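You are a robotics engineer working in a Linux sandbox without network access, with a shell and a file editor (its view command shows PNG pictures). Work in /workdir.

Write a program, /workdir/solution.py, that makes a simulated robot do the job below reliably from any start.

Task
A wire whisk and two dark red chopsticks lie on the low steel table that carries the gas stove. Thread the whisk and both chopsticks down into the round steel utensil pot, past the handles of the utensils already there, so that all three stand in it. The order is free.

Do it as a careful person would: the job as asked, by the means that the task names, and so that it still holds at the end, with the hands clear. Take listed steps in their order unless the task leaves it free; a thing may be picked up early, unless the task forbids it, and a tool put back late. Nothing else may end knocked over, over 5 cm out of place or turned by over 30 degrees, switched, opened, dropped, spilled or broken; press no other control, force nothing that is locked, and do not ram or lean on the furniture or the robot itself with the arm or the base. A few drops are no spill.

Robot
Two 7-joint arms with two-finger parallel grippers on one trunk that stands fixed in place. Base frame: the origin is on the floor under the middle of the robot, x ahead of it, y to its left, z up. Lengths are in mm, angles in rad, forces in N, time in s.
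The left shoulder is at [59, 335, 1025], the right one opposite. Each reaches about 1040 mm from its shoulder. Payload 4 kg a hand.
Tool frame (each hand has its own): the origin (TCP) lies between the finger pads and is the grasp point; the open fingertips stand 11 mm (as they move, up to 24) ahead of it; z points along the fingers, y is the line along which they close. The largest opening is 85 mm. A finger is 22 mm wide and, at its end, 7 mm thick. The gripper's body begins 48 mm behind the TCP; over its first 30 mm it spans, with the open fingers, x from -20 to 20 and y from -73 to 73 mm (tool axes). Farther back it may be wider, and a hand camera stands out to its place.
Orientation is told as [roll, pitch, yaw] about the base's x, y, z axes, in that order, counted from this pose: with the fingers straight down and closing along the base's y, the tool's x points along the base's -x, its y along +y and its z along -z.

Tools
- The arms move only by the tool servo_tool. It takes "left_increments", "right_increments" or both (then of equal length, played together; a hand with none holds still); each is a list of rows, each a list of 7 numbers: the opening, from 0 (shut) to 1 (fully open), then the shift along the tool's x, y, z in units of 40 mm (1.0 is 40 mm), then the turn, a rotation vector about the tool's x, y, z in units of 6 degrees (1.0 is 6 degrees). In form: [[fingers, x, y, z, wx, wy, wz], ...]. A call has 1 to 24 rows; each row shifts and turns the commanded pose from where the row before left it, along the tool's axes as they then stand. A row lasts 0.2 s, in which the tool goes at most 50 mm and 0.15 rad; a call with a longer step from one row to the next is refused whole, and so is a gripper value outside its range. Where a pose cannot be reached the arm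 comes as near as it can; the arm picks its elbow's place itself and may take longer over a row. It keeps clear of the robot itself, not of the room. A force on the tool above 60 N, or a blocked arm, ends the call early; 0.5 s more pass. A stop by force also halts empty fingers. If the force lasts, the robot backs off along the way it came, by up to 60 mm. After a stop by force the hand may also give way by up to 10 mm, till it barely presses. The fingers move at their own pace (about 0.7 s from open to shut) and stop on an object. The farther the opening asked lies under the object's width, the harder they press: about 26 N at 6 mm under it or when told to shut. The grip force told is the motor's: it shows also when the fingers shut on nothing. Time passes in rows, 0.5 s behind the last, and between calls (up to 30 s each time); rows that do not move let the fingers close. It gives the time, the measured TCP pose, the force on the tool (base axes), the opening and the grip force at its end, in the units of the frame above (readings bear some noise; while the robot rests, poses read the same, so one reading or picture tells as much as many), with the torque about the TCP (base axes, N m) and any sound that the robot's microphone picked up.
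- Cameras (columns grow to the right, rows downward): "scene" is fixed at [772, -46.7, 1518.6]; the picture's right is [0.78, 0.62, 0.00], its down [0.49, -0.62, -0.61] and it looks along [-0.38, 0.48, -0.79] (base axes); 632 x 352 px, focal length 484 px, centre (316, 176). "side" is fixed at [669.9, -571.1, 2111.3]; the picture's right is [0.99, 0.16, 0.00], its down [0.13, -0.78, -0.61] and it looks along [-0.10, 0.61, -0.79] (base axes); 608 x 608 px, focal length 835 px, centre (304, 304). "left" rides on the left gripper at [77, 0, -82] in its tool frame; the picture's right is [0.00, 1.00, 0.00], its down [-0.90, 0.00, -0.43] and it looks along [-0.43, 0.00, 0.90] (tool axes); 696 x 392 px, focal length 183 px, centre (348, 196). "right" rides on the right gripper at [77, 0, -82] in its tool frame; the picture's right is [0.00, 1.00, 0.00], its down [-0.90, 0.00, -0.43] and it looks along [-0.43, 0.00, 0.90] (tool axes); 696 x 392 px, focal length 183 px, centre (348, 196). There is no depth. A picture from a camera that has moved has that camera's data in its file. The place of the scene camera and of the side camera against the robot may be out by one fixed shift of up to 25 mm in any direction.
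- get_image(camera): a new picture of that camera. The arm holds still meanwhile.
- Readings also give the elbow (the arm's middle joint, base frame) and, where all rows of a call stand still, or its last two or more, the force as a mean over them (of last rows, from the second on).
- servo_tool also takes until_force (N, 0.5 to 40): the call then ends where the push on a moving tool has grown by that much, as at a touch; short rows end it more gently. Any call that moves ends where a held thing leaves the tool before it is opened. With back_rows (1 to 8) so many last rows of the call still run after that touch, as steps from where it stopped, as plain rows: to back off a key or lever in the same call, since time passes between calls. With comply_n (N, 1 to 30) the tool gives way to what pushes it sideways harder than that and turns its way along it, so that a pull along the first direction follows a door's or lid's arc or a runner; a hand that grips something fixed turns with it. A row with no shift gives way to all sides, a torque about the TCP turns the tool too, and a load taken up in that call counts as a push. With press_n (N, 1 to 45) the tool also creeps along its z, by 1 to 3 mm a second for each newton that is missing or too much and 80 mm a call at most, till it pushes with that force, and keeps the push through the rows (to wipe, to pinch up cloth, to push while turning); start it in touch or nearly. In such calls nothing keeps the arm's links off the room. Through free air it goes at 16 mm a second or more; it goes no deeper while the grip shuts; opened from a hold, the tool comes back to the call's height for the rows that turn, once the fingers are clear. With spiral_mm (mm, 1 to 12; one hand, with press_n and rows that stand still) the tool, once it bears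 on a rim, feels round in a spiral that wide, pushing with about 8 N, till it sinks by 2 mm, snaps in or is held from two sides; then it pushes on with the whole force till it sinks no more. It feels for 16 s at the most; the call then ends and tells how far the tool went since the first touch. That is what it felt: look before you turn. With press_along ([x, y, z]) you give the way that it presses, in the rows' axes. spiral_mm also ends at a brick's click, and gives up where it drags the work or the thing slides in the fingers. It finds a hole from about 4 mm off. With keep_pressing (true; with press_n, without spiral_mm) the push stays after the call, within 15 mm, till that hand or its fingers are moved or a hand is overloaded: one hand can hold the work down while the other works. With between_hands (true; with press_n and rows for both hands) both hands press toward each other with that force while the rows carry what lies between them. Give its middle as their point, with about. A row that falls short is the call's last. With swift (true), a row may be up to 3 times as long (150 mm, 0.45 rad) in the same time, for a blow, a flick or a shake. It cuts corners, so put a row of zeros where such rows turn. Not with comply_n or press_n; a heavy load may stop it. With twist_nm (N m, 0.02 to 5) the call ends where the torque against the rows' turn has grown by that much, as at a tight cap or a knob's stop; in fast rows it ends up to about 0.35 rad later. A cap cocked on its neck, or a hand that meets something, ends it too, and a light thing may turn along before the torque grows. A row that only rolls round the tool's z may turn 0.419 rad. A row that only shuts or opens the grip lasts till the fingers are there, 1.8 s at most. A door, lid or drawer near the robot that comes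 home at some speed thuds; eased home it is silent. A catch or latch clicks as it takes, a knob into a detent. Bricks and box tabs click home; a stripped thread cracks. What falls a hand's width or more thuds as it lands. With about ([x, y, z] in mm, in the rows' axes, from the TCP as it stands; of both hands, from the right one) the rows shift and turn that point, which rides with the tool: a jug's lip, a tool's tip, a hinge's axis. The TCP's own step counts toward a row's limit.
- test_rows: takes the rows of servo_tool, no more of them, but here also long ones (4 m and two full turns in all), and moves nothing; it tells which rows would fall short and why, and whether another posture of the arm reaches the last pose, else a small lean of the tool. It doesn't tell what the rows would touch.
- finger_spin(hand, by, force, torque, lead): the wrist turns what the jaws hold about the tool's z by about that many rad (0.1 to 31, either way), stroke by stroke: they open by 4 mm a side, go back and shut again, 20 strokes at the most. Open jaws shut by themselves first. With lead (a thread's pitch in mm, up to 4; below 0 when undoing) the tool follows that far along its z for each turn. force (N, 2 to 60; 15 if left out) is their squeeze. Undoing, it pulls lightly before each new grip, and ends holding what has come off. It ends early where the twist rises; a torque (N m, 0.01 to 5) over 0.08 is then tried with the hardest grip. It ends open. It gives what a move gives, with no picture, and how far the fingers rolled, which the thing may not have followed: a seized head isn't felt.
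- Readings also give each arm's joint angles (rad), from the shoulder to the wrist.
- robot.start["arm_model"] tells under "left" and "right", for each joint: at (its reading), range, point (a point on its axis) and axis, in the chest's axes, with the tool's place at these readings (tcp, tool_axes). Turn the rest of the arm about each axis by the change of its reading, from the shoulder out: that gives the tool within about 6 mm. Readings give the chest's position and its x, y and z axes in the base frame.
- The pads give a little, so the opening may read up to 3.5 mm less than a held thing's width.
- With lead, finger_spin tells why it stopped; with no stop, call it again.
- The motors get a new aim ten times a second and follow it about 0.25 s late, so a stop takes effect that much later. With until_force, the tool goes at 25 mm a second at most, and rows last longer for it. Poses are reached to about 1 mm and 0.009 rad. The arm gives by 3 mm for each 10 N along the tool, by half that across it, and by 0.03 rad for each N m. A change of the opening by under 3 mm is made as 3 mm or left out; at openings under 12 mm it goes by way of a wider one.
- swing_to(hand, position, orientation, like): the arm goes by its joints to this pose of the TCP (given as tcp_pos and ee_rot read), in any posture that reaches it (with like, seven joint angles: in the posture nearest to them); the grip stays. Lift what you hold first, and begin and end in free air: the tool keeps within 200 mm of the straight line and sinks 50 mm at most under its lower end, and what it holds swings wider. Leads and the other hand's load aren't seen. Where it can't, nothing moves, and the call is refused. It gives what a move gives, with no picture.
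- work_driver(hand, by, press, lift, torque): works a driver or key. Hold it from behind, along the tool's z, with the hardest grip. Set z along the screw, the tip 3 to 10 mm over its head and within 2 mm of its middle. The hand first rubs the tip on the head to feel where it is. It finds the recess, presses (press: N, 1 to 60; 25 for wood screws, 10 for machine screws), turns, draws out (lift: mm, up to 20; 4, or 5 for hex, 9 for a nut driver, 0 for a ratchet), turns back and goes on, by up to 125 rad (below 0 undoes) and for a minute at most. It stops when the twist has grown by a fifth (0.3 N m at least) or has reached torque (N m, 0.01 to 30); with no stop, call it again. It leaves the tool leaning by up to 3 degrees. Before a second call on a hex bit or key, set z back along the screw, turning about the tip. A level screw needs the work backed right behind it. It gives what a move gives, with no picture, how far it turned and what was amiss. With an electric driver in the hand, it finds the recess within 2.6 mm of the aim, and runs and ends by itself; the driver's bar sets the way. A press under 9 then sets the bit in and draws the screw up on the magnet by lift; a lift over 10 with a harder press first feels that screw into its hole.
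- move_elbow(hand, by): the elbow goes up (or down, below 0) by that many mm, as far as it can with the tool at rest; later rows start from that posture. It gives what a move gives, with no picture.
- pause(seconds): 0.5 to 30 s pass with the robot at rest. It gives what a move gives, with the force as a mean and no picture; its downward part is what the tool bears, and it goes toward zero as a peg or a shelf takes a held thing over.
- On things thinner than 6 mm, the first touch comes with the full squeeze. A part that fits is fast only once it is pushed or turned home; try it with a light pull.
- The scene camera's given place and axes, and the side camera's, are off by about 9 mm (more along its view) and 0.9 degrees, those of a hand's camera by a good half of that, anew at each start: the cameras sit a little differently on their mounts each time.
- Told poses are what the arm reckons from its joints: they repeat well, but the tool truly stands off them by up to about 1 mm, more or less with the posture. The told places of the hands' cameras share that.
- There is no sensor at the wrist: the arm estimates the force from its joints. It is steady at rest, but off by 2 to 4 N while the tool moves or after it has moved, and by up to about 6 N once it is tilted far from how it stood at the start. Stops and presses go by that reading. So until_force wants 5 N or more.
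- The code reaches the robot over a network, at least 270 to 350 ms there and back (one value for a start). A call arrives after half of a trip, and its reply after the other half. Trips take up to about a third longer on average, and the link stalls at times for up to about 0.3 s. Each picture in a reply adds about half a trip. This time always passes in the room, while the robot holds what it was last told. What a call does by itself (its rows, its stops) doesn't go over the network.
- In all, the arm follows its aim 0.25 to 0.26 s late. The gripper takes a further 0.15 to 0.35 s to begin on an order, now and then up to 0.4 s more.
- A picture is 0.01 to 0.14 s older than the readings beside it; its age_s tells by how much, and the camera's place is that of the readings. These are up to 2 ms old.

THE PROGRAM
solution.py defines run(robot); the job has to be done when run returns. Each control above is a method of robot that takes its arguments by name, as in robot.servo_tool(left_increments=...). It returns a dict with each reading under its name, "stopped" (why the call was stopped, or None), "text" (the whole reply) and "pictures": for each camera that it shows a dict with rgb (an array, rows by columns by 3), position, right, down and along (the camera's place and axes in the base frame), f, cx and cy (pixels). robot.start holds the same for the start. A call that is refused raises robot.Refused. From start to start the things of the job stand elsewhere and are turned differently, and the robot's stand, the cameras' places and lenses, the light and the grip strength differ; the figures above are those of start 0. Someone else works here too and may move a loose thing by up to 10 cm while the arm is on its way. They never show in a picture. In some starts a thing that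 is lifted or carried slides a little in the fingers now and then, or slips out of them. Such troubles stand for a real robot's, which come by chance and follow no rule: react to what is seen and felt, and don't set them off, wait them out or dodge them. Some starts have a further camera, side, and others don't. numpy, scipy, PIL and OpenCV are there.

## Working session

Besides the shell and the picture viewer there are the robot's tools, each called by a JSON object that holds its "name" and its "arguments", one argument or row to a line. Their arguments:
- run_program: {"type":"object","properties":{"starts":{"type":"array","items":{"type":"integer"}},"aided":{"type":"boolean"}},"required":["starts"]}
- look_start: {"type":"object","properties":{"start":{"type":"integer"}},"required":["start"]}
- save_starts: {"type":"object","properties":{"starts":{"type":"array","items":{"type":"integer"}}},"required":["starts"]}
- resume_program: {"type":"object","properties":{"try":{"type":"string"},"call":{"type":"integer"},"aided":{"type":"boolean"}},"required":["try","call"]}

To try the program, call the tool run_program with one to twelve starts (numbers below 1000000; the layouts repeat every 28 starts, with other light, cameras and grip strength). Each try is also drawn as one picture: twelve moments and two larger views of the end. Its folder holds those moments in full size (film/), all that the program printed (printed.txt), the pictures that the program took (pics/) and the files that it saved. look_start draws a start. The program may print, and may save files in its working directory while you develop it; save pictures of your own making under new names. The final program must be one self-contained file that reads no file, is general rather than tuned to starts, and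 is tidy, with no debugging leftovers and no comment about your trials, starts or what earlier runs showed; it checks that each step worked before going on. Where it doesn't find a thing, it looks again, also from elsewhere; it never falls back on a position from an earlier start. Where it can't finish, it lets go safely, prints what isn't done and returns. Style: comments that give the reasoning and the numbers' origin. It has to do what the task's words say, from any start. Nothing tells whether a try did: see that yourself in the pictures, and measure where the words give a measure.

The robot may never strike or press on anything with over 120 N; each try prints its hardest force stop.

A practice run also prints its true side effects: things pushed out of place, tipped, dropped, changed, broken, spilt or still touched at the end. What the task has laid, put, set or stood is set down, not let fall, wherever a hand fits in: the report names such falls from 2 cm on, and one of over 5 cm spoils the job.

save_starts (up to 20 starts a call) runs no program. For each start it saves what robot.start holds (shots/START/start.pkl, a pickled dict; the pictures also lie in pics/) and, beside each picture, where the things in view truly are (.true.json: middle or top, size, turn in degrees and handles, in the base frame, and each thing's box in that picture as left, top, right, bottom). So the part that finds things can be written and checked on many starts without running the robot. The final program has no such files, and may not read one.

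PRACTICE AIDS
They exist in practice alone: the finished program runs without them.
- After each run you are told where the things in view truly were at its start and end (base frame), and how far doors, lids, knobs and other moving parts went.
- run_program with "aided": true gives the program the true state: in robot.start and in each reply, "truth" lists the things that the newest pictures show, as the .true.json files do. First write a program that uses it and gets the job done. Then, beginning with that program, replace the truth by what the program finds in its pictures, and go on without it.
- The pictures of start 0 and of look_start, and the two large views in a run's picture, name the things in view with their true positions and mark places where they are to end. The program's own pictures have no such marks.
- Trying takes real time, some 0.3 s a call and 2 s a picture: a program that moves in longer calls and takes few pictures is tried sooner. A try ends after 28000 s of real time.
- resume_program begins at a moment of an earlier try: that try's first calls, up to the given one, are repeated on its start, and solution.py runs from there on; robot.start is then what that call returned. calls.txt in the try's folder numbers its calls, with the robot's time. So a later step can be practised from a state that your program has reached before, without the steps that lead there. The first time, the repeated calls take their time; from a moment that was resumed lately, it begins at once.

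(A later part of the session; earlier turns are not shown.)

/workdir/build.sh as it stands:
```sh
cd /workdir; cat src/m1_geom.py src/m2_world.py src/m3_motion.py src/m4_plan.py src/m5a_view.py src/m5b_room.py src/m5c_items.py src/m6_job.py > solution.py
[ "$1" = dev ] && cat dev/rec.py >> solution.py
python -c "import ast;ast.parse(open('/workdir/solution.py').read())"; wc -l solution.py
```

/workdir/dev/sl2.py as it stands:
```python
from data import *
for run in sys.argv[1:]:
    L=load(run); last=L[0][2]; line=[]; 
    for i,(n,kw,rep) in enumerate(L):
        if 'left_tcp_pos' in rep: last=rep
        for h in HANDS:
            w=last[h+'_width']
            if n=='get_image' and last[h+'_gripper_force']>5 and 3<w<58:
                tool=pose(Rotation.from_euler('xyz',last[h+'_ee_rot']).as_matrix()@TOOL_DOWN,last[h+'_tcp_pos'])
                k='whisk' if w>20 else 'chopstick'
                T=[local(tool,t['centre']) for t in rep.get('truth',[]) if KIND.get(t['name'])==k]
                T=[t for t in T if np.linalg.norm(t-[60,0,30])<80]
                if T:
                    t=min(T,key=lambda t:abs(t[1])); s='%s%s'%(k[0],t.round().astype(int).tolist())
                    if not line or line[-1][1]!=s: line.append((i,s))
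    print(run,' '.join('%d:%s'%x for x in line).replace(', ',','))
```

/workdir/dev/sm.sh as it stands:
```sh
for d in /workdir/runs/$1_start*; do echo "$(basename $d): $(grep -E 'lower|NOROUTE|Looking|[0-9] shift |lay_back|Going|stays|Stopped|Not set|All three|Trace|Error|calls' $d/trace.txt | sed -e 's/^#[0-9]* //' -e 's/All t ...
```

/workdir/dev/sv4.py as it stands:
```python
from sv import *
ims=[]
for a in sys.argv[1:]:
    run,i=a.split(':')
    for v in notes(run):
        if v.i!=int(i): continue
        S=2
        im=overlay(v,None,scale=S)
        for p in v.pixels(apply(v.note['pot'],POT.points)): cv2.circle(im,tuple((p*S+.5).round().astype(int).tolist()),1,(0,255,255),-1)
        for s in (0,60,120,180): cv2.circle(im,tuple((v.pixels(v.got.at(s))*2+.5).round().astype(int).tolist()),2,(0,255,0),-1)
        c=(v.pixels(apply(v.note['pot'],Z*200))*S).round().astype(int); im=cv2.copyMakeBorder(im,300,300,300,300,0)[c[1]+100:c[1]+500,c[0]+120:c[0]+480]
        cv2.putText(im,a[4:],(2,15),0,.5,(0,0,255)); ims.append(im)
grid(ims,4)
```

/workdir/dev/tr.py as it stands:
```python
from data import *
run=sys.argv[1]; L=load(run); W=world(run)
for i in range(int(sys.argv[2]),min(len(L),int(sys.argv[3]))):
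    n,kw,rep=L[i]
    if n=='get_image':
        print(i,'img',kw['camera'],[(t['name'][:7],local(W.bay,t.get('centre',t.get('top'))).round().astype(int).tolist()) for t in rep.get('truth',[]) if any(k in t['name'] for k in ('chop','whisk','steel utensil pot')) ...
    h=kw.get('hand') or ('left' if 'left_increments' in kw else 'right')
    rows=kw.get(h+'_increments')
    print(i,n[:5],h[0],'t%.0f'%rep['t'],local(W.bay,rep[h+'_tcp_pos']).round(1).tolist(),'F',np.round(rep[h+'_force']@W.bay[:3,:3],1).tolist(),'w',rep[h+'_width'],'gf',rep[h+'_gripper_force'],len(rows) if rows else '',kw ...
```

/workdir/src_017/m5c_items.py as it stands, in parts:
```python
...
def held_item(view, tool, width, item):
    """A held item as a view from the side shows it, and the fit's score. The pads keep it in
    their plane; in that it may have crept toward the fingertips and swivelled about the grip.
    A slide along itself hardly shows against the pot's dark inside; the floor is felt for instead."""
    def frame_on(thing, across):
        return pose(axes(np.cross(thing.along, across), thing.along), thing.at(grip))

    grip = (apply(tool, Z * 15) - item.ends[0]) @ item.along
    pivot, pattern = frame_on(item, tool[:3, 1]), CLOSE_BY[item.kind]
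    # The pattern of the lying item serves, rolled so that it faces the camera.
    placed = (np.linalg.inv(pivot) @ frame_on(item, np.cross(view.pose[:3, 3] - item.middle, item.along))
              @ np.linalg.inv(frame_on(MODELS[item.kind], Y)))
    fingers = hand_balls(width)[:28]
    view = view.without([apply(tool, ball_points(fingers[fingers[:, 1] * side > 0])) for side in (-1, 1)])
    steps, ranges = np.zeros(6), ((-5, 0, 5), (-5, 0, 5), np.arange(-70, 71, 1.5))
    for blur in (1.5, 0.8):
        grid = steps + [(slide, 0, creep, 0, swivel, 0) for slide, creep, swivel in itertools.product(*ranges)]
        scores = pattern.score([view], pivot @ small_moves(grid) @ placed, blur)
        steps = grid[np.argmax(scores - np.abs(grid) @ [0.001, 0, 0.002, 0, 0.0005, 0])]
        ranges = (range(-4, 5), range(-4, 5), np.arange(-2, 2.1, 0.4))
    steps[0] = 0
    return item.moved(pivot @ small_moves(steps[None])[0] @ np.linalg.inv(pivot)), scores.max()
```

{"name": "run_program", "arguments": {
  "starts": [36,8,64],
  "aided": true
}}

```text
start 36: the program ran to its end; ended at 672 s after 273 calls; force stops 0; side effects: none; picture: runs/018_start36/film.png
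truly, at the start (base frame, mm): whisk middle [695.0, 130.0, 707.0], turned 177.0 degrees; red lacquer chopstick middle [678.0, -157.0, 683.0], turned 176.0 degrees; red lacquer chopstick middle [630.0, -70.0, 683.0], turned 0.0 degrees; near burner knob middle [532.0, 345.0, 789.0], turned to 0.0 degrees (shut 0.0, open 160.0); black wok middle [712.0, 286.0, 912.0], turned -132.0 degrees; glass wok lid middle [765.0, 345.0, 984.0], turned 0.0 degrees
truly, at the end (base frame, mm): whisk middle [937.0, 96.0, 819.0], turned 31.0 degrees; red lacquer chopstick middle [909.0, 89.0, 782.0], turned 72.0 degrees; red lacquer chopstick middle [901.0, 93.0, 787.0], turned -110.0 degrees
truly, parts that move: near burner knob turns from 0 (shut) to 160 (open) degrees: 0 at the start, 0 to 0 on the way, 0 at the end; far burner knob turns from 0 (shut) to 160 (open) degrees: 0 at the start, 0 to 0 on the way, 0 at the end; steel worktop first drawer slides from 0 (shut) to 464 (open) mm: 0 at the start, 0 to 0 on the way, 0 at the end

start 8: the program ran to its end; ended at 663 s after 274 calls; force stops 0; side effects: none; picture: runs/018_start8/film.png
truly, at the start (base frame, mm): whisk middle [695.0, 130.0, 707.0], turned 177.0 degrees; red lacquer chopstick middle [678.0, -157.0, 683.0], turned 176.0 degrees; red lacquer chopstick middle [630.0, -70.0, 683.0], turned 0.0 degrees; black wok middle [712.0, 286.0, 912.0], turned -132.0 degrees; near burner knob middle [532.0, 345.0, 789.0], turned to 0.0 degrees (shut 0.0, open 160.0); glass wok lid middle [765.0, 345.0, 984.0], turned 0.0 degrees; slotted wooden block middle [845.0, -65.0, 750.0], turned 0.0 degrees
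truly, at the end (base frame, mm): whisk middle [936.0, 95.0, 819.0], turned 34.0 degrees; red lacquer chopstick middle [910.0, 74.0, 789.0], turned 57.0 degrees; red lacquer chopstick middle [918.0, 77.0, 789.0], turned -141.0 degrees
truly, parts that move: near burner knob turns from 0 (shut) to 160 (open) degrees: 0 at the start, 0 to 0 on the way, 0 at the end; far burner knob turns from 0 (shut) to 160 (open) degrees: 0 at the start, 0 to 0 on the way, 0 at the end; steel worktop first drawer slides from 0 (shut) to 464 (open) mm: 0 at the start, 0 to 0 on the way, 0 at the end; steel worktop first left door turns from 0 (shut) to 92 (open) degrees: 0 at the start, 0 to 0 on the way, 0 at the end

start 64: the program ran to its end; ended at 705 s after 284 calls; force stops 0; side effects: none; picture: runs/018_start64/film.png
truly, at the start (base frame, mm): whisk middle [695.0, 130.0, 707.0], turned 177.0 degrees; red lacquer chopstick middle [678.0, -157.0, 683.0], turned 176.0 degrees; red lacquer chopstick middle [630.0, -70.0, 683.0], turned 0.0 degrees; near burner knob middle [532.0, 345.0, 789.0], turned to 0.0 degrees (shut 0.0, open 160.0); black wok middle [712.0, 286.0, 912.0], turned -132.0 degrees; glass wok lid middle [765.0, 345.0, 984.0], turned 0.0 degrees
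truly, at the end (base frame, mm): whisk middle [937.0, 94.0, 818.0], turned 37.0 degrees; red lacquer chopstick middle [919.0, 80.0, 788.0], turned 58.0 degrees; red lacquer chopstick middle [907.0, 88.0, 783.0], turned -107.0 degrees
truly, parts that move: near burner knob turns from 0 (shut) to 160 (open) degrees: 0 at the start, 0 to 0 on the way, 0 at the end; far burner knob turns from 0 (shut) to 160 (open) degrees: 0 at the start, 0 to 0 on the way, 0 at the end; steel worktop first drawer slides from 0 (shut) to 464 (open) mm: 0 at the start, 0 to 0 on the way, 0 at the end; steel worktop first left door turns from 0 (shut) to 92 (open) degrees: 0 at the start, 0 to 0 on the way, 0 at the end
```

```bash
cd /workdir && sh dev/sm.sh 018; for s in 36 8 64; do grep -v score_in runs/018_start$s/trace.txt | sed -n 4,8p | cut -c1-150; done; cd dev; python tr.py 018_start36 78 92 | cut -c1-170; python sv4.py 017_start34:102 017_start34:105 017_start34:107 017_start34:114 017_start33:160 017_start33:163 017_start38:100 017_start38:103; python tr.py 017_start33 155 170 | cut -c1-200;  python tr.py 017_start38 100 110 | cut -c1-200
```

```text
018_start36: shift wh[[344, 329], [55, 331]] right open34 wh[[344, 290], [55, 291]]|lower -5.1|lower 0.6|shift ch[[288, 35], [68, 50]] right open0 ch[[291, 76], [71, 91]]|lower -0.3|OK|calls 274 t 671.3 cpu 53|
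018_start64: shift wh[[344, 327], [55, 331]] right open34 wh[[343, 287], [54, 291]]|lower -2.2|Looking again: the chopstick is no longer where it was.|lower 2.9|shift ch[[288, 36], [68, 49]] right open0 ch[[290, 77], [71, 90]]|lower 2.5|OK|calls 284 t 705.0 cpu 54|
018_start8: shift wh[[342, 329], [54, 340]] right open34 wh[[341, 289], [52, 301]]|lower -1.1|lower 1.4|shift ch[[288, 36], [69, 50]] right open0 ch[[291, 77], [71, 91]]|lower 1.9|OK|calls 274 t 662.9 cpu 52|
#78 find_lying n3 ch[[20, 130], [240, 130]] ch[[288, 35], [68, 50]] wh[[344, 329], [55, 331]]
#78 shift wh[[344, 329], [55, 331]] right open34 wh[[344, 290], [55, 291]]
#87 lying_shift [3.4, -0.6]
#105 find_lying n3 ch[[20, 131], [240, 130]] ch[[289, 37], [69, 50]] wh[[342, 286], [53, 294]]
#105 pick wh[[342, 286], [53, 294]] left
#81 find_lying n3 ch[[20, 131], [240, 131]] ch[[288, 38], [68, 51]] wh[[342, 329], [54, 340]]
#81 shift wh[[342, 329], [54, 340]] right open34 wh[[341, 289], [52, 301]]
#86 lying_shift [9.1, 2.0]
#104 find_lying n3 ch[[20, 131], [240, 131]] ch[[287, 37], [67, 51]] wh[[337, 270], [51, 308]]
#104 pick wh[[337, 270], [51, 308]] left
#77 find_lying n3 ch[[20, 131], [240, 130]] ch[[288, 35], [69, 49]] wh[[344, 327], [55, 331]]
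#77 shift wh[[344, 327], [55, 331]] right open34 wh[[343, 287], [54, 291]]
#85 lying_shift [3.1, -3.5]
#103 find_lying n3 ch[[20, 132], [240, 131]] ch[[288, 38], [69, 51]] wh[[342, 284], [53, 300]]
#103 pick wh[[342, 284], [53, 300]] left
78 img left [('whisk', [195, 330, 27]), ('red lac', [178, 43, 3]), ('red lac', [130, 130, 3]), ('steel u', [435, 265, 75])]
79 swing l t209 [156.9, 408.4, 381.9] F [1.4, -0.8, 0.8] w 85.0 gf 0.1    
80 swing l t212 [73.7, 676.8, 426.5] F [0.4, -2.3, 0.7] w 85.0 gf 0.0    
81 swing l t214 [-23.4, 726.0, 471.4] F [0.1, -0.4, -1.3] w 85.0 gf 0.0    
82 swing l t216 [-130.6, 753.5, 514.9] F [1.6, 0.0, 0.1] w 85.0 gf 0.0    
83 servo r t219 [-129.8, -353.1, 514.6] F [-0.9, -1.4, -0.4] w 34.3 gf 0.1 5   
84 swing r t222 [134.6, -231.8, 459.0] F [1.1, 0.8, 1.0] w 34.3 gf 0.0    
85 swing r t224 [255.1, -116.4, 290.6] F [0.8, 0.7, 0.1] w 34.3 gf 0.0    
86 swing r t227 [209.1, 287.8, 115.1] F [1.6, -0.1, 2.1] w 34.3 gf 0.1    
87 img right [('whisk', [195, 330, 27]), ('red lac', [178, 43, 3]), ('red lac', [130, 130, 3]), ('steel u', [435, 265, 75])]
88 servo r t228 [208.6, 285.2, 115.6] F [1.3, -0.7, 2.0] w 34.3 gf 0.0 1   
89 servo r t232 [232.9, 316.2, 42.9] F [0.0, -1.0, 2.0] w 34.3 gf 0.0 6 8  
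90 servo r t234 [234.8, 319.3, 36.6] F [1.2, 0.6, 1.1] w 34.3 gf 0.1 2 5  
91 servo r t236 [234.9, 319.5, 36.8] F [1.2, 1.2, 1.2] w 20.7 gf 39.7 5   
155 swing l t413 [405.3, 298.0, 369.4] F [4.5, -4.5, -1.7] w 42.4 gf 40.3    
156 swing l t415 [435.9, 311.5, 374.6] F [3.9, -5.9, -0.2] w 42.4 gf 40.2    
157 swing r t420 [154.7, -308.8, 468.2] F [-0.5, -1.7, 0.2] w 85.2 gf 0.0    
158 swing r t423 [332.8, -147.0, 459.9] F [0.2, -1.8, 0.9] w 85.2 gf 0.0    
159 swing r t425 [415.7, 28.7, 351.9] F [-0.6, -0.1, 1.7] w 85.2 gf 0.0    
160 img right [('whisk', [445, 317, 330]), ('red lac', [130, 50, 3]), ('red lac', [145, 318, 3]), ('steel u', [435, 265, 75])]
161 servo l t427 [416.9, 305.9, 376.9] F [5.4, -5.3, -1.3] w 42.4 gf 40.7 1   
162 servo l t430 [416.5, 304.2, 326.2] F [4.3, -6.0, -0.1] w 42.4 gf 41.0 11 5  
163 img right [('whisk', [426, 310, 282]), ('red lac', [130, 50, 3]), ('red lac', [145, 318, 3]), ('steel u', [435, 265, 75])]
164 servo l t433 [400.6, 312.5, 314.7] F [6.1, -5.2, -0.3] w 42.4 gf 40.6 5 5  
165 servo l t438 [390.0, 296.6, 201.4] F [8.0, -5.2, 0.2] w 42.4 gf 40.3 24 5  
166 servo l t440 [389.5, 295.3, 192.8] F [5.7, -6.3, 0.7] w 42.4 gf 40.5 5 5 stopped in row 4 (left hand): the force on the tool changed  
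167 servo l t442 [388.8, 295.5, 193.5] F [5.8, -7.2, -0.9] w 42.4 gf 40.1 1   
168 servo l t444 [389.0, 296.0, 193.9] F [4.8, -6.2, -0.4] w 62.0 gf 0.0 5   
169 servo l t447 [332.0, 276.2, 188.1] F [6.0, -6.3, 1.2] w 62.0 gf 0.1 6   
100 img left [('whisk', [436, 307, 335]), ('red lac', [201, 29, 3]), ('red lac', [130, 130, 3]), ('steel u', [435, 265, 75])]
101 servo r t254 [431.6, 308.9, 379.8] F [1.0, 1.8, 0.7] w 41.2 gf 25.6 1   
102 servo r t257 [431.2, 308.8, 330.2] F [0.3, 3.1, 1.9] w 41.2 gf 25.8 10 5  
103 img left [('whisk', [431, 305, 286]), ('red lac', [201, 29, 3]), ('red lac', [130, 130, 3]), ('steel u', [435, 265, 75])]
104 servo r t260 [415.1, 316.4, 317.7] F [1.2, 2.3, 0.9] w 41.2 gf 25.6 5 5  
105 servo r t266 [403.4, 300.9, 204.1] F [0.7, 2.3, 1.9] w 38.8 gf 26.6 24 5  
106 servo r t267 [401.8, 298.2, 187.2] F [0.0, 3.0, 6.5] w 38.8 gf 26.4 5 5  
107 servo r t268 [401.7, 298.3, 187.2] F [0.6, 3.0, 5.6] w 38.8 gf 26.6 1   
108 servo r t271 [401.6, 298.3, 187.2] F [0.6, 2.2, 1.2] w 62.3 gf 0.0 5   
109 servo r t273 [346.9, 280.6, 202.8] F [0.5, 2.5, 1.6] w 62.3 gf 0.1 7   
```

View /workdir/v/a.png

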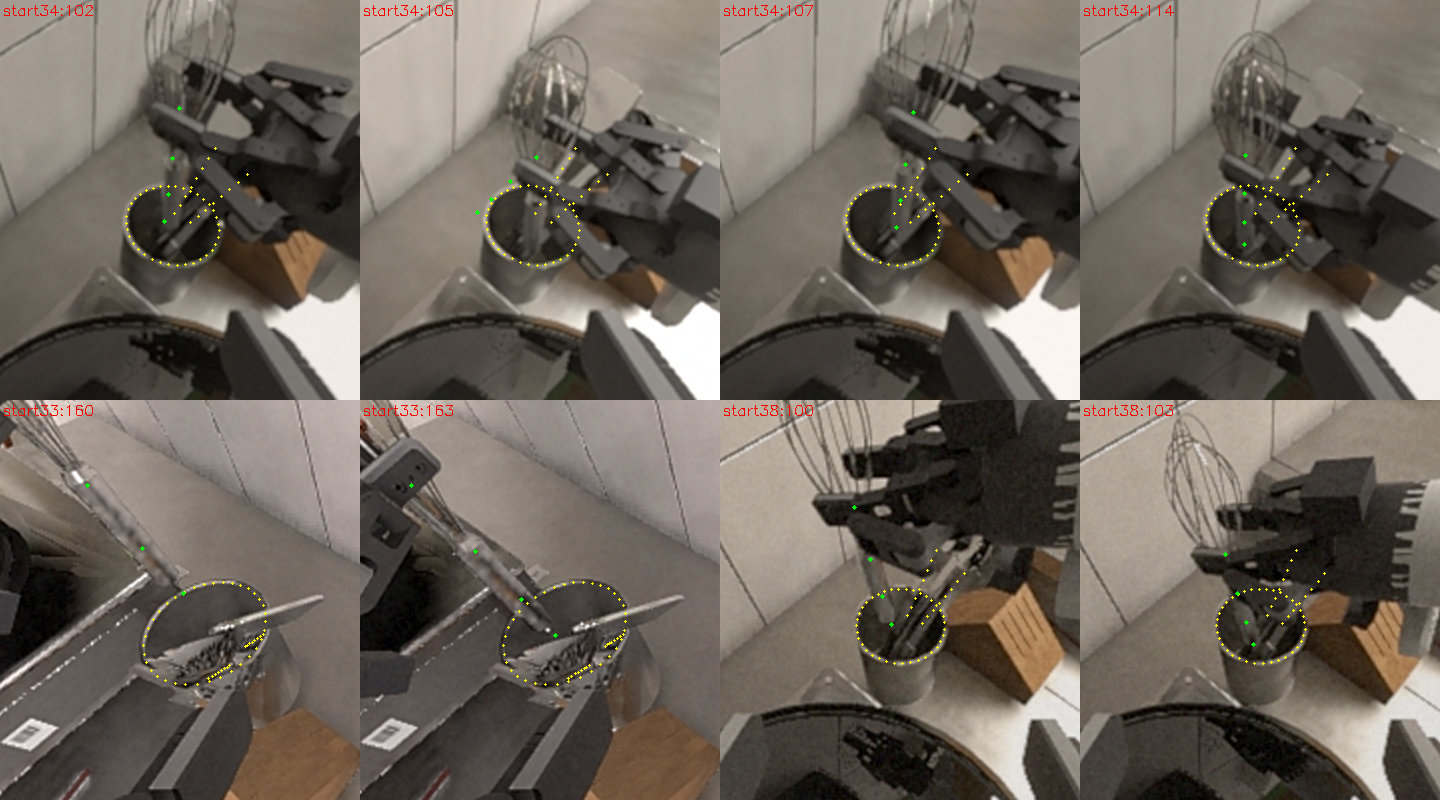

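```bash
cd /workdir && grep -v score_in runs/017_start30/trace.txt | sed -n 14,24p | cut -c1-150; grep -v score_in runs/017_start29/trace.txt | tail -19 | head -14| cut -c1-150
```

```text
#150 held_item p9.7 y0.3 tip[184, 1, 54] -> p9.6 y0.3 tip[184, 1, 54] 0.37 w6.0 foot[-24, 2, 130]
#152 lower 0.8
#173 find_lying n3 ch[[292, 24], [78, 74]]
#173 pick ch[[292, 24], [78, 74]] right
#178 lying_shift [0.4, -0.8]
Looking again: the fingers shut to 0.0 mm on the chopstick.
#197 find_lying n3 ch[[371, 37], [157, 88]]
#197 pick ch[[371, 37], [157, 88]] right
#202 lying_shift [1.2, -1.0]
#216 held_item p10.0 y0.3 tip[184, 1, 55] -> p9.9 y0.3 tip[184, 1, 55] 0.41 w6.0 foot[-22, 3, 180]
#219 held_item p9.9 y0.3 tip[184, 1, 55] -> p9.4 y0.3 tip[185, 1, 53] 0.40 w6.0 foot[-24, 2, 130]
#241 find_lying n3 ch[[317, 59], [98, 80]]
#241 pick ch[[317, 59], [98, 80]] right
#246 lying_shift [1.7, -1.0]
  #252 servo r t627 [626.9, -172.6, 789.9] F [-1, 2, -1] w 0.0  stopped in row 7 (right hand): the held thing left the tool; the commanded pose is now
#253 lay_back 
Looking again: a swing ended early: the hand is empty.
#266 find_lying n3 ch[[312, 57], [94, 81]]
#266 pick ch[[312, 57], [94, 81]] right
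#271 lying_shift [0.3, 0.4]
Looking again: the table is not where it was seen.
#290 find_lying n3 ch[[246, 54], [28, 79]]
#290 pick ch[[246, 54], [28, 79]] right
#295 lying_shift [0.1, 0.2]
#307 held_item p10.0 y0.1 tip[183, 0, 55] -> p9.9 y0.1 tip[183, 0, 55] 0.51 w6.0 foot[-23, 2, 179]
```

```bash
cd /workdir/dev && python tr.py 017_start30 173 190 | cut -c1-200; python tr.py 017_start29 266 282 | cut -c1-200; python tr.py 017_start36 133 146 | cut -c1-200
```

```text
173 img right [('whisk', [434, 298, 139]), ('red lac', [185, 48, 3]), ('red lac', [418, 280, 108]), ('steel u', [435, 265, 75])]
174 servo r t434 [189.3, 33.0, 228.8] F [0.5, 1.4, 2.6] w 20.0 gf 0.1 5   
175 swing r t436 [151.6, 113.2, 155.1] F [0.6, 0.8, 2.8] w 20.0 gf 0.1    
176 swing r t439 [109.0, 123.6, 111.6] F [-0.8, 1.4, 0.6] w 20.0 gf 0.1    
177 swing r t442 [71.5, 74.8, 112.6] F [1.2, 2.2, -1.1] w 20.0 gf 0.0    
178 img right [('whisk', [434, 298, 139]), ('red lac', [185, 48, 3]), ('red lac', [418, 280, 108]), ('steel u', [435, 265, 75])]
179 servo r t443 [71.6, 76.1, 112.6] F [0.4, 0.9, 0.1] w 20.0 gf 0.1 1   
180 servo r t447 [98.5, 69.4, 35.3] F [-0.2, 1.1, -0.3] w 20.0 gf 0.1 6 8  
181 servo r t450 [102.1, 69.0, 26.2] F [-0.2, -0.3, -0.4] w 20.0 gf 0.0 9 5 stopped in row 8 (right hand): the force on the tool changed 
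182 servo r t451 [102.1, 68.9, 26.2] F [0.0, -0.4, -0.9] w 20.0 gf 0.1 1   
183 servo r t453 [102.1, 68.9, 26.2] F [0.2, -0.5, -0.4] w 0.0 gf 18.9 5   
184 servo r t456 [102.1, 68.9, 26.2] F [0.2, -0.3, -0.5] w 20.0 gf 0.1 5   
185 servo r t458 [72.0, 75.8, 113.5] F [1.1, -0.1, -1.6] w 20.0 gf 0.1 7   
186 swing r t460 [141.1, 173.1, 150.5] F [0.0, -0.1, -1.2] w 20.0 gf 0.0    
187 swing r t463 [174.6, 238.8, 206.3] F [1.3, -0.3, -1.3] w 20.0 gf 0.1    
188 swing r t465 [179.4, 281.4, 278.1] F [1.5, 0.9, -1.8] w 20.0 gf 0.1    
189 servo r t468 [179.5, 281.2, 278.5] F [1.7, 1.0, -2.2] w 85.2 gf 0.1 5   
266 img right [('whisk', [447, 298, 134]), ('red lac', [202, 69, 3]), ('red lac', [408, 291, 103]), ('steel u', [435, 265, 75])]
267 servo r t665 [190.2, 33.3, 228.7] F [-0.8, 0.1, -0.5] w 20.0 gf 0.1 5   
268 swing r t668 [152.6, 101.5, 158.0] F [-0.3, 2.4, -0.4] w 20.0 gf 0.1    
269 swing r t670 [115.7, 114.5, 115.4] F [-1.8, 0.9, -0.9] w 20.0 gf 0.0    
270 swing r t673 [87.9, 82.0, 112.9] F [-2.2, 2.5, -0.1] w 20.0 gf 0.2    
271 img right [('whisk', [447, 298, 134]), ('red lac', [202, 69, 3]), ('red lac', [408, 291, 103]), ('steel u', [435, 265, 75])]
272 servo r t675 [88.1, 81.5, 111.5] F [-2.3, 2.6, 1.3] w 20.0 gf 0.1 1   
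273 servo r t679 [115.9, 77.6, 35.5] F [-1.0, 3.6, 0.7] w 20.0 gf 0.1 6 8  
274 servo r t681 [117.3, 79.0, 32.9] F [-1.1, 1.3, 1.3] w 20.0 gf 0.1 9 5 stopped in row 5 (right hand): the force on the tool changed 
275 servo r t683 [117.7, 77.8, 32.8] F [-0.8, 1.1, 1.4] w 20.0 gf 0.3 7 5 stopped in row 3 (right hand): the force on the tool changed 
276 servo r t684 [116.6, 78.0, 32.7] F [-1.8, 1.1, 1.5] w 20.0 gf 0.0 5   
277 servo r t686 [87.5, 81.2, 111.7] F [-0.9, 1.2, -0.1] w 20.0 gf 0.1 6   
278 swing r t689 [113.6, 179.4, 148.6] F [-1.4, 3.7, 0.0] w 20.0 gf 0.1    
279 swing r t692 [134.3, 238.0, 210.3] F [-1.3, 2.8, -0.8] w 20.0 gf 0.1    
280 swing r t694 [150.5, 265.8, 296.6] F [-1.5, 1.0, -1.2] w 20.0 gf 0.0    
281 servo r t697 [150.5, 265.6, 296.6] F [-1.5, 1.0, -1.4] w 85.2 gf 0.0 5   
133 img right [('whisk', [195, 330, 27]), ('red lac', [178, 43, 3]), ('red lac', [426, 291, 99]), ('steel u', [435, 265, 75])]
134 servo r t346 [152.4, 71.5, 111.3] F [0.3, 2.3, -1.9] w 0.0 gf 31.5 1   
135 servo r t350 [149.6, 37.1, 36.3] F [-1.0, 1.2, -0.7] w 0.0 gf 31.0 6 8  
136 servo r t352 [149.8, 34.5, 31.6] F [-1.3, 1.3, -0.3] w 0.0 gf 31.6 9 5 stopped in row 7 (right hand): the force on the tool changed 
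137 servo r t354 [149.9, 34.6, 31.4] F [-1.0, 1.2, -1.1] w 0.0 gf 32.1 6 5 stopped in row 4 (right hand): the force on the tool changed 
138 servo r t355 [149.8, 34.7, 32.4] F [-0.8, 1.2, -1.6] w 0.0 gf 31.3 1   
139 servo r t357 [151.3, 61.9, 32.6] F [1.1, 0.3, -3.1] w 0.0 gf 31.5 7 8  
140 servo r t359 [153.1, 98.2, 110.3] F [0.9, 1.4, -2.7] w 0.0 gf 32.0 6   
141 swing r t362 [159.6, 138.7, 152.7] F [0.3, -0.2, -1.0] w 0.0 gf 31.5    
142 swing r t365 [162.1, 180.6, 197.8] F [1.7, 0.7, -1.6] w 0.0 gf 31.9    
143 swing r t368 [158.8, 222.5, 246.1] F [1.2, 1.1, -0.2] w 0.0 gf 31.3    
144 swing r t371 [152.0, 263.1, 297.5] F [-0.2, -0.3, -0.6] w 0.0 gf 31.5    
145 servo r t373 [152.0, 263.1, 297.2] F [-0.3, -0.3, -0.7] w 84.6 gf 0.0 5   
```

```bash
cd /workdir && sed -i 's/\[0.001, 0, 0.002, 0, 0.0005, 0\]/[0.001, 0, 0.002, 0, 0.001, 0]/' src/m5c_items.py && sh build.sh dev && echo 'PROFILES=dict(reversed(PROFILES.items()))' >> solution.py
```

```text
1593 solution.py
```

{"name": "run_program", "arguments": {
  "starts": [50,52,59],
  "aided": true
}}

```text
start 50: the program ran to its end; ended at 553 s after 223 calls; force stops 0; side effects: none; picture: runs/019_start50/film.png
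truly, at the start (base frame, mm): whisk middle [703.0, -11.0, 707.0], turned 29.0 degrees; utensil pot top [935.0, -35.0, 684.0], turned 0.0 degrees; red lacquer chopstick middle [661.0, -262.0, 683.0], turned -18.0 degrees; red lacquer chopstick middle [630.0, -170.0, 683.0], turned 0.0 degrees; near burner knob middle [532.0, 245.0, 789.0], turned to 0.0 degrees (shut 0.0, open 160.0); black wok middle [712.0, 186.0, 912.0], turned -132.0 degrees; glass wok lid middle [765.0, 245.0, 984.0], turned 0.0 degrees; slotted wooden block middle [845.0, -165.0, 750.0], turned 0.0 degrees; steel skimmer middle [916.0, -80.0, 811.0], turned 64.0 degrees; steel ladle middle [932.0, -82.0, 820.0], turned 60.0 degrees; steel worktop first drawer middle [750.0, -625.0, 648.0], slid to 0.0 (shut 0.0, open 464.0)
truly, at the end (base frame, mm): whisk middle [916.0, 5.0, 823.0], turned 38.0 degrees; utensil pot top [935.0, -35.0, 684.0], turned 0.0 degrees; red lacquer chopstick middle [924.0, -13.0, 779.0], turned -126.0 degrees; red lacquer chopstick middle [929.0, -8.0, 779.0], turned -135.0 degrees; far burner knob middle [532.0, 580.0, 789.0], turned to 0.0 degrees (shut 0.0, open 160.0)
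truly, parts that move: near burner knob turns from 0 (shut) to 160 (open) degrees: 0 at the start, 0 to 0 on the way, 0 at the end; steel worktop first drawer slides from 0 (shut) to 464 (open) mm: 0 at the start, 0 to 0 on the way, 0 at the end; far burner knob turns from 0 (shut) to 160 (open) degrees: 0 at the start, 0 to 0 on the way, 0 at the end; salt lid turns from 0 (shut) to 110 (open) degrees: -0 at the start, -0 to -0 on the way, -0 at the end

start 52: the program ran to its end; ended at 750 s after 308 calls; force stops 0; side effects: none; picture: runs/019_start52/film.png
truly, at the start (base frame, mm): whisk middle [692.0, 276.0, 707.0], turned -166.0 degrees; utensil pot top [935.0, 215.0, 684.0], turned 0.0 degrees; red lacquer chopstick middle [772.0, -10.0, 683.0], turned 168.0 degrees; red lacquer chopstick middle [630.0, 80.0, 683.0], turned 0.0 degrees; black wok middle [712.0, 436.0, 912.0], turned -132.0 degrees; near burner knob middle [532.0, 495.0, 789.0], turned to 0.0 degrees (shut 0.0, open 160.0); glass wok lid middle [765.0, 495.0, 984.0], turned 0.0 degrees; slotted wooden block middle [845.0, 85.0, 750.0], turned 0.0 degrees; steel skimmer middle [916.0, 170.0, 811.0], turned 64.0 degrees; steel ladle middle [932.0, 168.0, 820.0], turned 60.0 degrees
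truly, at the end (base frame, mm): whisk middle [1074.0, 422.0, 693.0], turned 69.0 degrees; utensil pot top [935.0, 215.0, 684.0], turned 0.0 degrees; red lacquer chopstick middle [914.0, 231.0, 779.0], turned 81.0 degrees; red lacquer chopstick middle [919.0, 238.0, 780.0], turned -113.0 degrees; near burner knob middle [532.0, 495.0, 789.0], turned to 0.0 degrees (shut 0.0, open 160.0)
truly, parts that move: near burner knob turns from 0 (shut) to 160 (open) degrees: 0 at the start, 0 to 0 on the way, 0 at the end; steel worktop first drawer slides from 0 (shut) to 464 (open) mm: 0 at the start, 0 to 0 on the way, 0 at the end; far burner knob turns from 0 (shut) to 160 (open) degrees: 0 at the start, 0 to 0 on the way, 0 at the end

start 59: the program ran to its end; ended at 588 s after 244 calls; force stops 0; side effects: none; picture: runs/019_start59/film.png
truly, at the start (base frame, mm): whisk middle [740.0, 51.0, 707.0], turned -5.0 degrees; utensil pot top [985.0, 15.0, 684.0], turned 0.0 degrees; red lacquer chopstick middle [759.0, -211.0, 683.0], turned 7.0 degrees; red lacquer chopstick middle [680.0, -120.0, 683.0], turned 0.0 degrees; near burner knob middle [582.0, 295.0, 789.0], turned to 0.0 degrees (shut 0.0, open 160.0); black wok middle [762.0, 236.0, 912.0], turned -132.0 degrees; glass wok lid middle [815.0, 295.0, 984.0], turned 0.0 degrees; slotted wooden block middle [895.0, -115.0, 750.0], turned 0.0 degrees
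truly, at the end (base frame, mm): whisk middle [966.0, 53.0, 823.0], turned 36.0 degrees; red lacquer chopstick middle [975.0, 36.0, 780.0], turned -127.0 degrees; red lacquer chopstick middle [978.0, 42.0, 780.0], turned -128.0 degrees
truly, parts that move: near burner knob turns from 0 (shut) to 160 (open) degrees: 0 at the start, 0 to 0 on the way, 0 at the end; far burner knob turns from 0 (shut) to 160 (open) degrees: 0 at the start, 0 to 0 on the way, 0 at the end; steel worktop first drawer slides from 0 (shut) to 464 (open) mm: 0 at the start, 0 to 0 on the way, 0 at the end; steel worktop first left door turns from 0 (shut) to 92 (open) degrees: 0 at the start, 0 to 0 on the way, 0 at the end
```

```bash
cd /workdir && sh dev/sm.sh 019; grep -v score_in runs/019_start52/trace.txt | tail -22 | cut -c1-170
```

```text
019_start50: lower -2.2|lower -1.2|lower -2.4|OK|calls 223 t 552.8 cpu 47|
019_start52: lower -2.5|lower -1.1|lay_back |Looking again: the whisk found no way down to the pot's floor.|Not set into the pot: whisk.|calls 309 t 749.6 cpu 74|
019_start59: lower 0.9|shift ch[[102, 26], [320, 53]] right open0 ch[[97, 67], [315, 93]]|lower 0.6|lower -3.9|OK|calls 245 t 587.5 cpu 50|
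#127 find_lying n3 ch[[379, 19], [163, 63]] wh[[336, 358], [53, 299]]
#127 pick ch[[379, 19], [163, 63]] left
#131 lying_shift [0.8, -0.5]
#147 held_item p30.0 y0.1 tip[168, 0, 123] -> p30.6 y0.1 tip[166, 0, 126] 0.67 w6.0 foot[-19, 3, 180]
#150 held_item p30.6 y0.1 tip[166, 0, 126] -> p30.5 y0.1 tip[167, 0, 126] 0.60 w6.0 foot[-21, 1, 130]
#153 lower -1.1
#172 find_lying n3 wh[[337, 359], [53, 301]]
#172 pick wh[[337, 359], [53, 301]] left
#176 lying_shift [-7.0, 8.7]
#190 held_item p24.1 y0.3 tip[181, 1, 93] -> p53.7 y0.2 tip[117, 1, 173] 0.20 w43.2 foot[78, 73, 189]
#193 lay_back 
Looking again: the whisk found no way down to the pot's floor.
#210 find_lying n3 
#223 find_lying n7 
#238 find_lying n10 
#254 find_lying n14 
#264 find_lying n3 
#279 find_lying n7 
#292 find_lying n10 
#305 find_lying n14 
Not set into the pot: whisk.
calls 309 t 749.6 cpu 74
```

View /workdir/runs/019_start52/film.png

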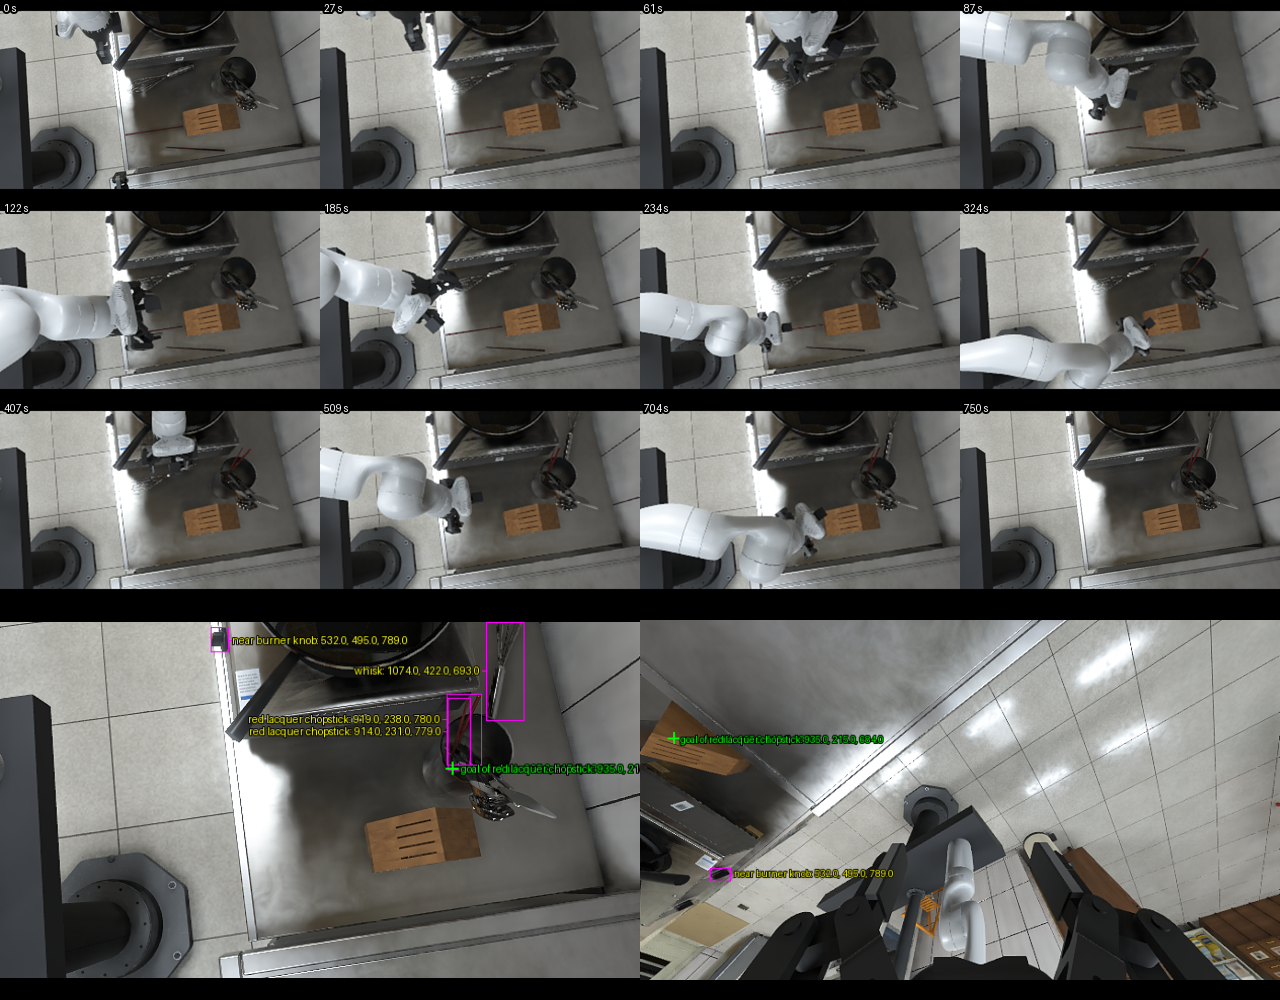

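```bash
cd /workdir/dev && python tr.py 019_start52 176 200 | cut -c1-190; python sl2.py 019_start52; python sv4.py 019_start52:190
```

```text
176 img left [('whisk', [192, 326, 27]), ('red lac', [422, 289, 99]), ('red lac', [430, 294, 100]), ('steel u', [435, 265, 75])]
177 servo l t433 [118.4, 278.0, 114.0] F [-3.0, 2.1, -2.8] w 62.0 gf 0.1 1   
178 servo l t437 [138.3, 308.7, 41.4] F [-1.5, -1.2, -2.6] w 62.0 gf 0.0 6 8  
179 servo l t438 [141.1, 310.5, 33.3] F [-2.2, 2.9, -1.7] w 62.0 gf 0.1 2 5  
180 servo l t440 [141.0, 310.6, 33.9] F [-3.7, 3.5, -1.7] w 43.9 gf 23.9 5   
181 servo l t442 [140.2, 310.5, 124.2] F [-3.7, 0.4, -3.9] w 43.2 gf 22.3 7   
182 swing l t447 [153.8, 302.0, 157.9] F [-3.5, 3.3, -5.1] w 43.2 gf 21.7    
183 swing l t450 [180.4, 289.0, 213.4] F [-2.3, 1.5, -4.4] w 43.2 gf 21.7    
184 swing l t452 [247.5, 282.2, 291.7] F [-2.8, 2.7, -5.6] w 43.2 gf 21.9    
185 swing l t455 [299.3, 289.2, 383.2] F [-2.2, -0.2, -4.4] w 43.2 gf 21.5    
186 swing l t457 [436.5, 309.4, 381.3] F [-4.2, 0.9, -6.3] w 43.2 gf 22.1    
187 swing r t462 [159.7, -342.7, 469.0] F [0.4, -1.4, 2.2] w 85.2 gf 0.0    
188 swing r t464 [343.9, -167.8, 462.9] F [-1.0, 1.7, -1.6] w 85.2 gf 0.0    
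189 swing r t466 [415.2, 27.7, 351.7] F [-1.2, -1.9, -0.2] w 85.2 gf 0.0    
190 img right [('whisk', [462, 318, 333]), ('red lac', [426, 289, 100]), ('red lac', [432, 293, 100]), ('steel u', [435, 265, 75])]
191 swing r t470 [350.2, -177.5, 466.6] F [1.7, -0.3, 0.6] w 85.2 gf 0.0    
192 swing r t473 [170.7, -367.7, 468.2] F [2.3, 0.0, 0.4] w 85.2 gf 0.0    
193 swing r t476 [-127.4, -502.9, 514.1] F [-0.3, -0.6, 0.4] w 85.2 gf 0.0    
194 servo l t482 [437.2, 309.8, 263.3] F [-3.4, 0.6, -2.5] w 43.2 gf 21.7 24 6  
195 servo l t485 [437.3, 309.8, 216.4] F [-3.4, 0.7, -3.8] w 43.2 gf 22.0 24 6 stopped in row 12 (left hand): the force on the tool changed 
196 servo l t486 [437.7, 309.8, 216.3] F [-2.5, 0.6, -1.8] w 43.2 gf 21.4 24 6 stopped in row 3 (left hand): the force on the tool changed  
197 servo l t489 [437.6, 309.8, 216.3] F [-2.9, 0.9, -2.4] w 62.0 gf 0.1 5   
198 servo l t491 [368.8, 276.3, 265.2] F [-1.3, 3.4, -3.9] w 62.0 gf 0.0 7   
199 swing l t494 [311.5, 320.4, 252.7] F [-2.5, 1.8, -2.9] w 62.0 gf 0.0    
019_start52 100:c[73,-2,37] 103:c[73,-1,37] 147:c[71,-1,69] 150:c[72,-1,68] 190:w[26,-1,49]
```

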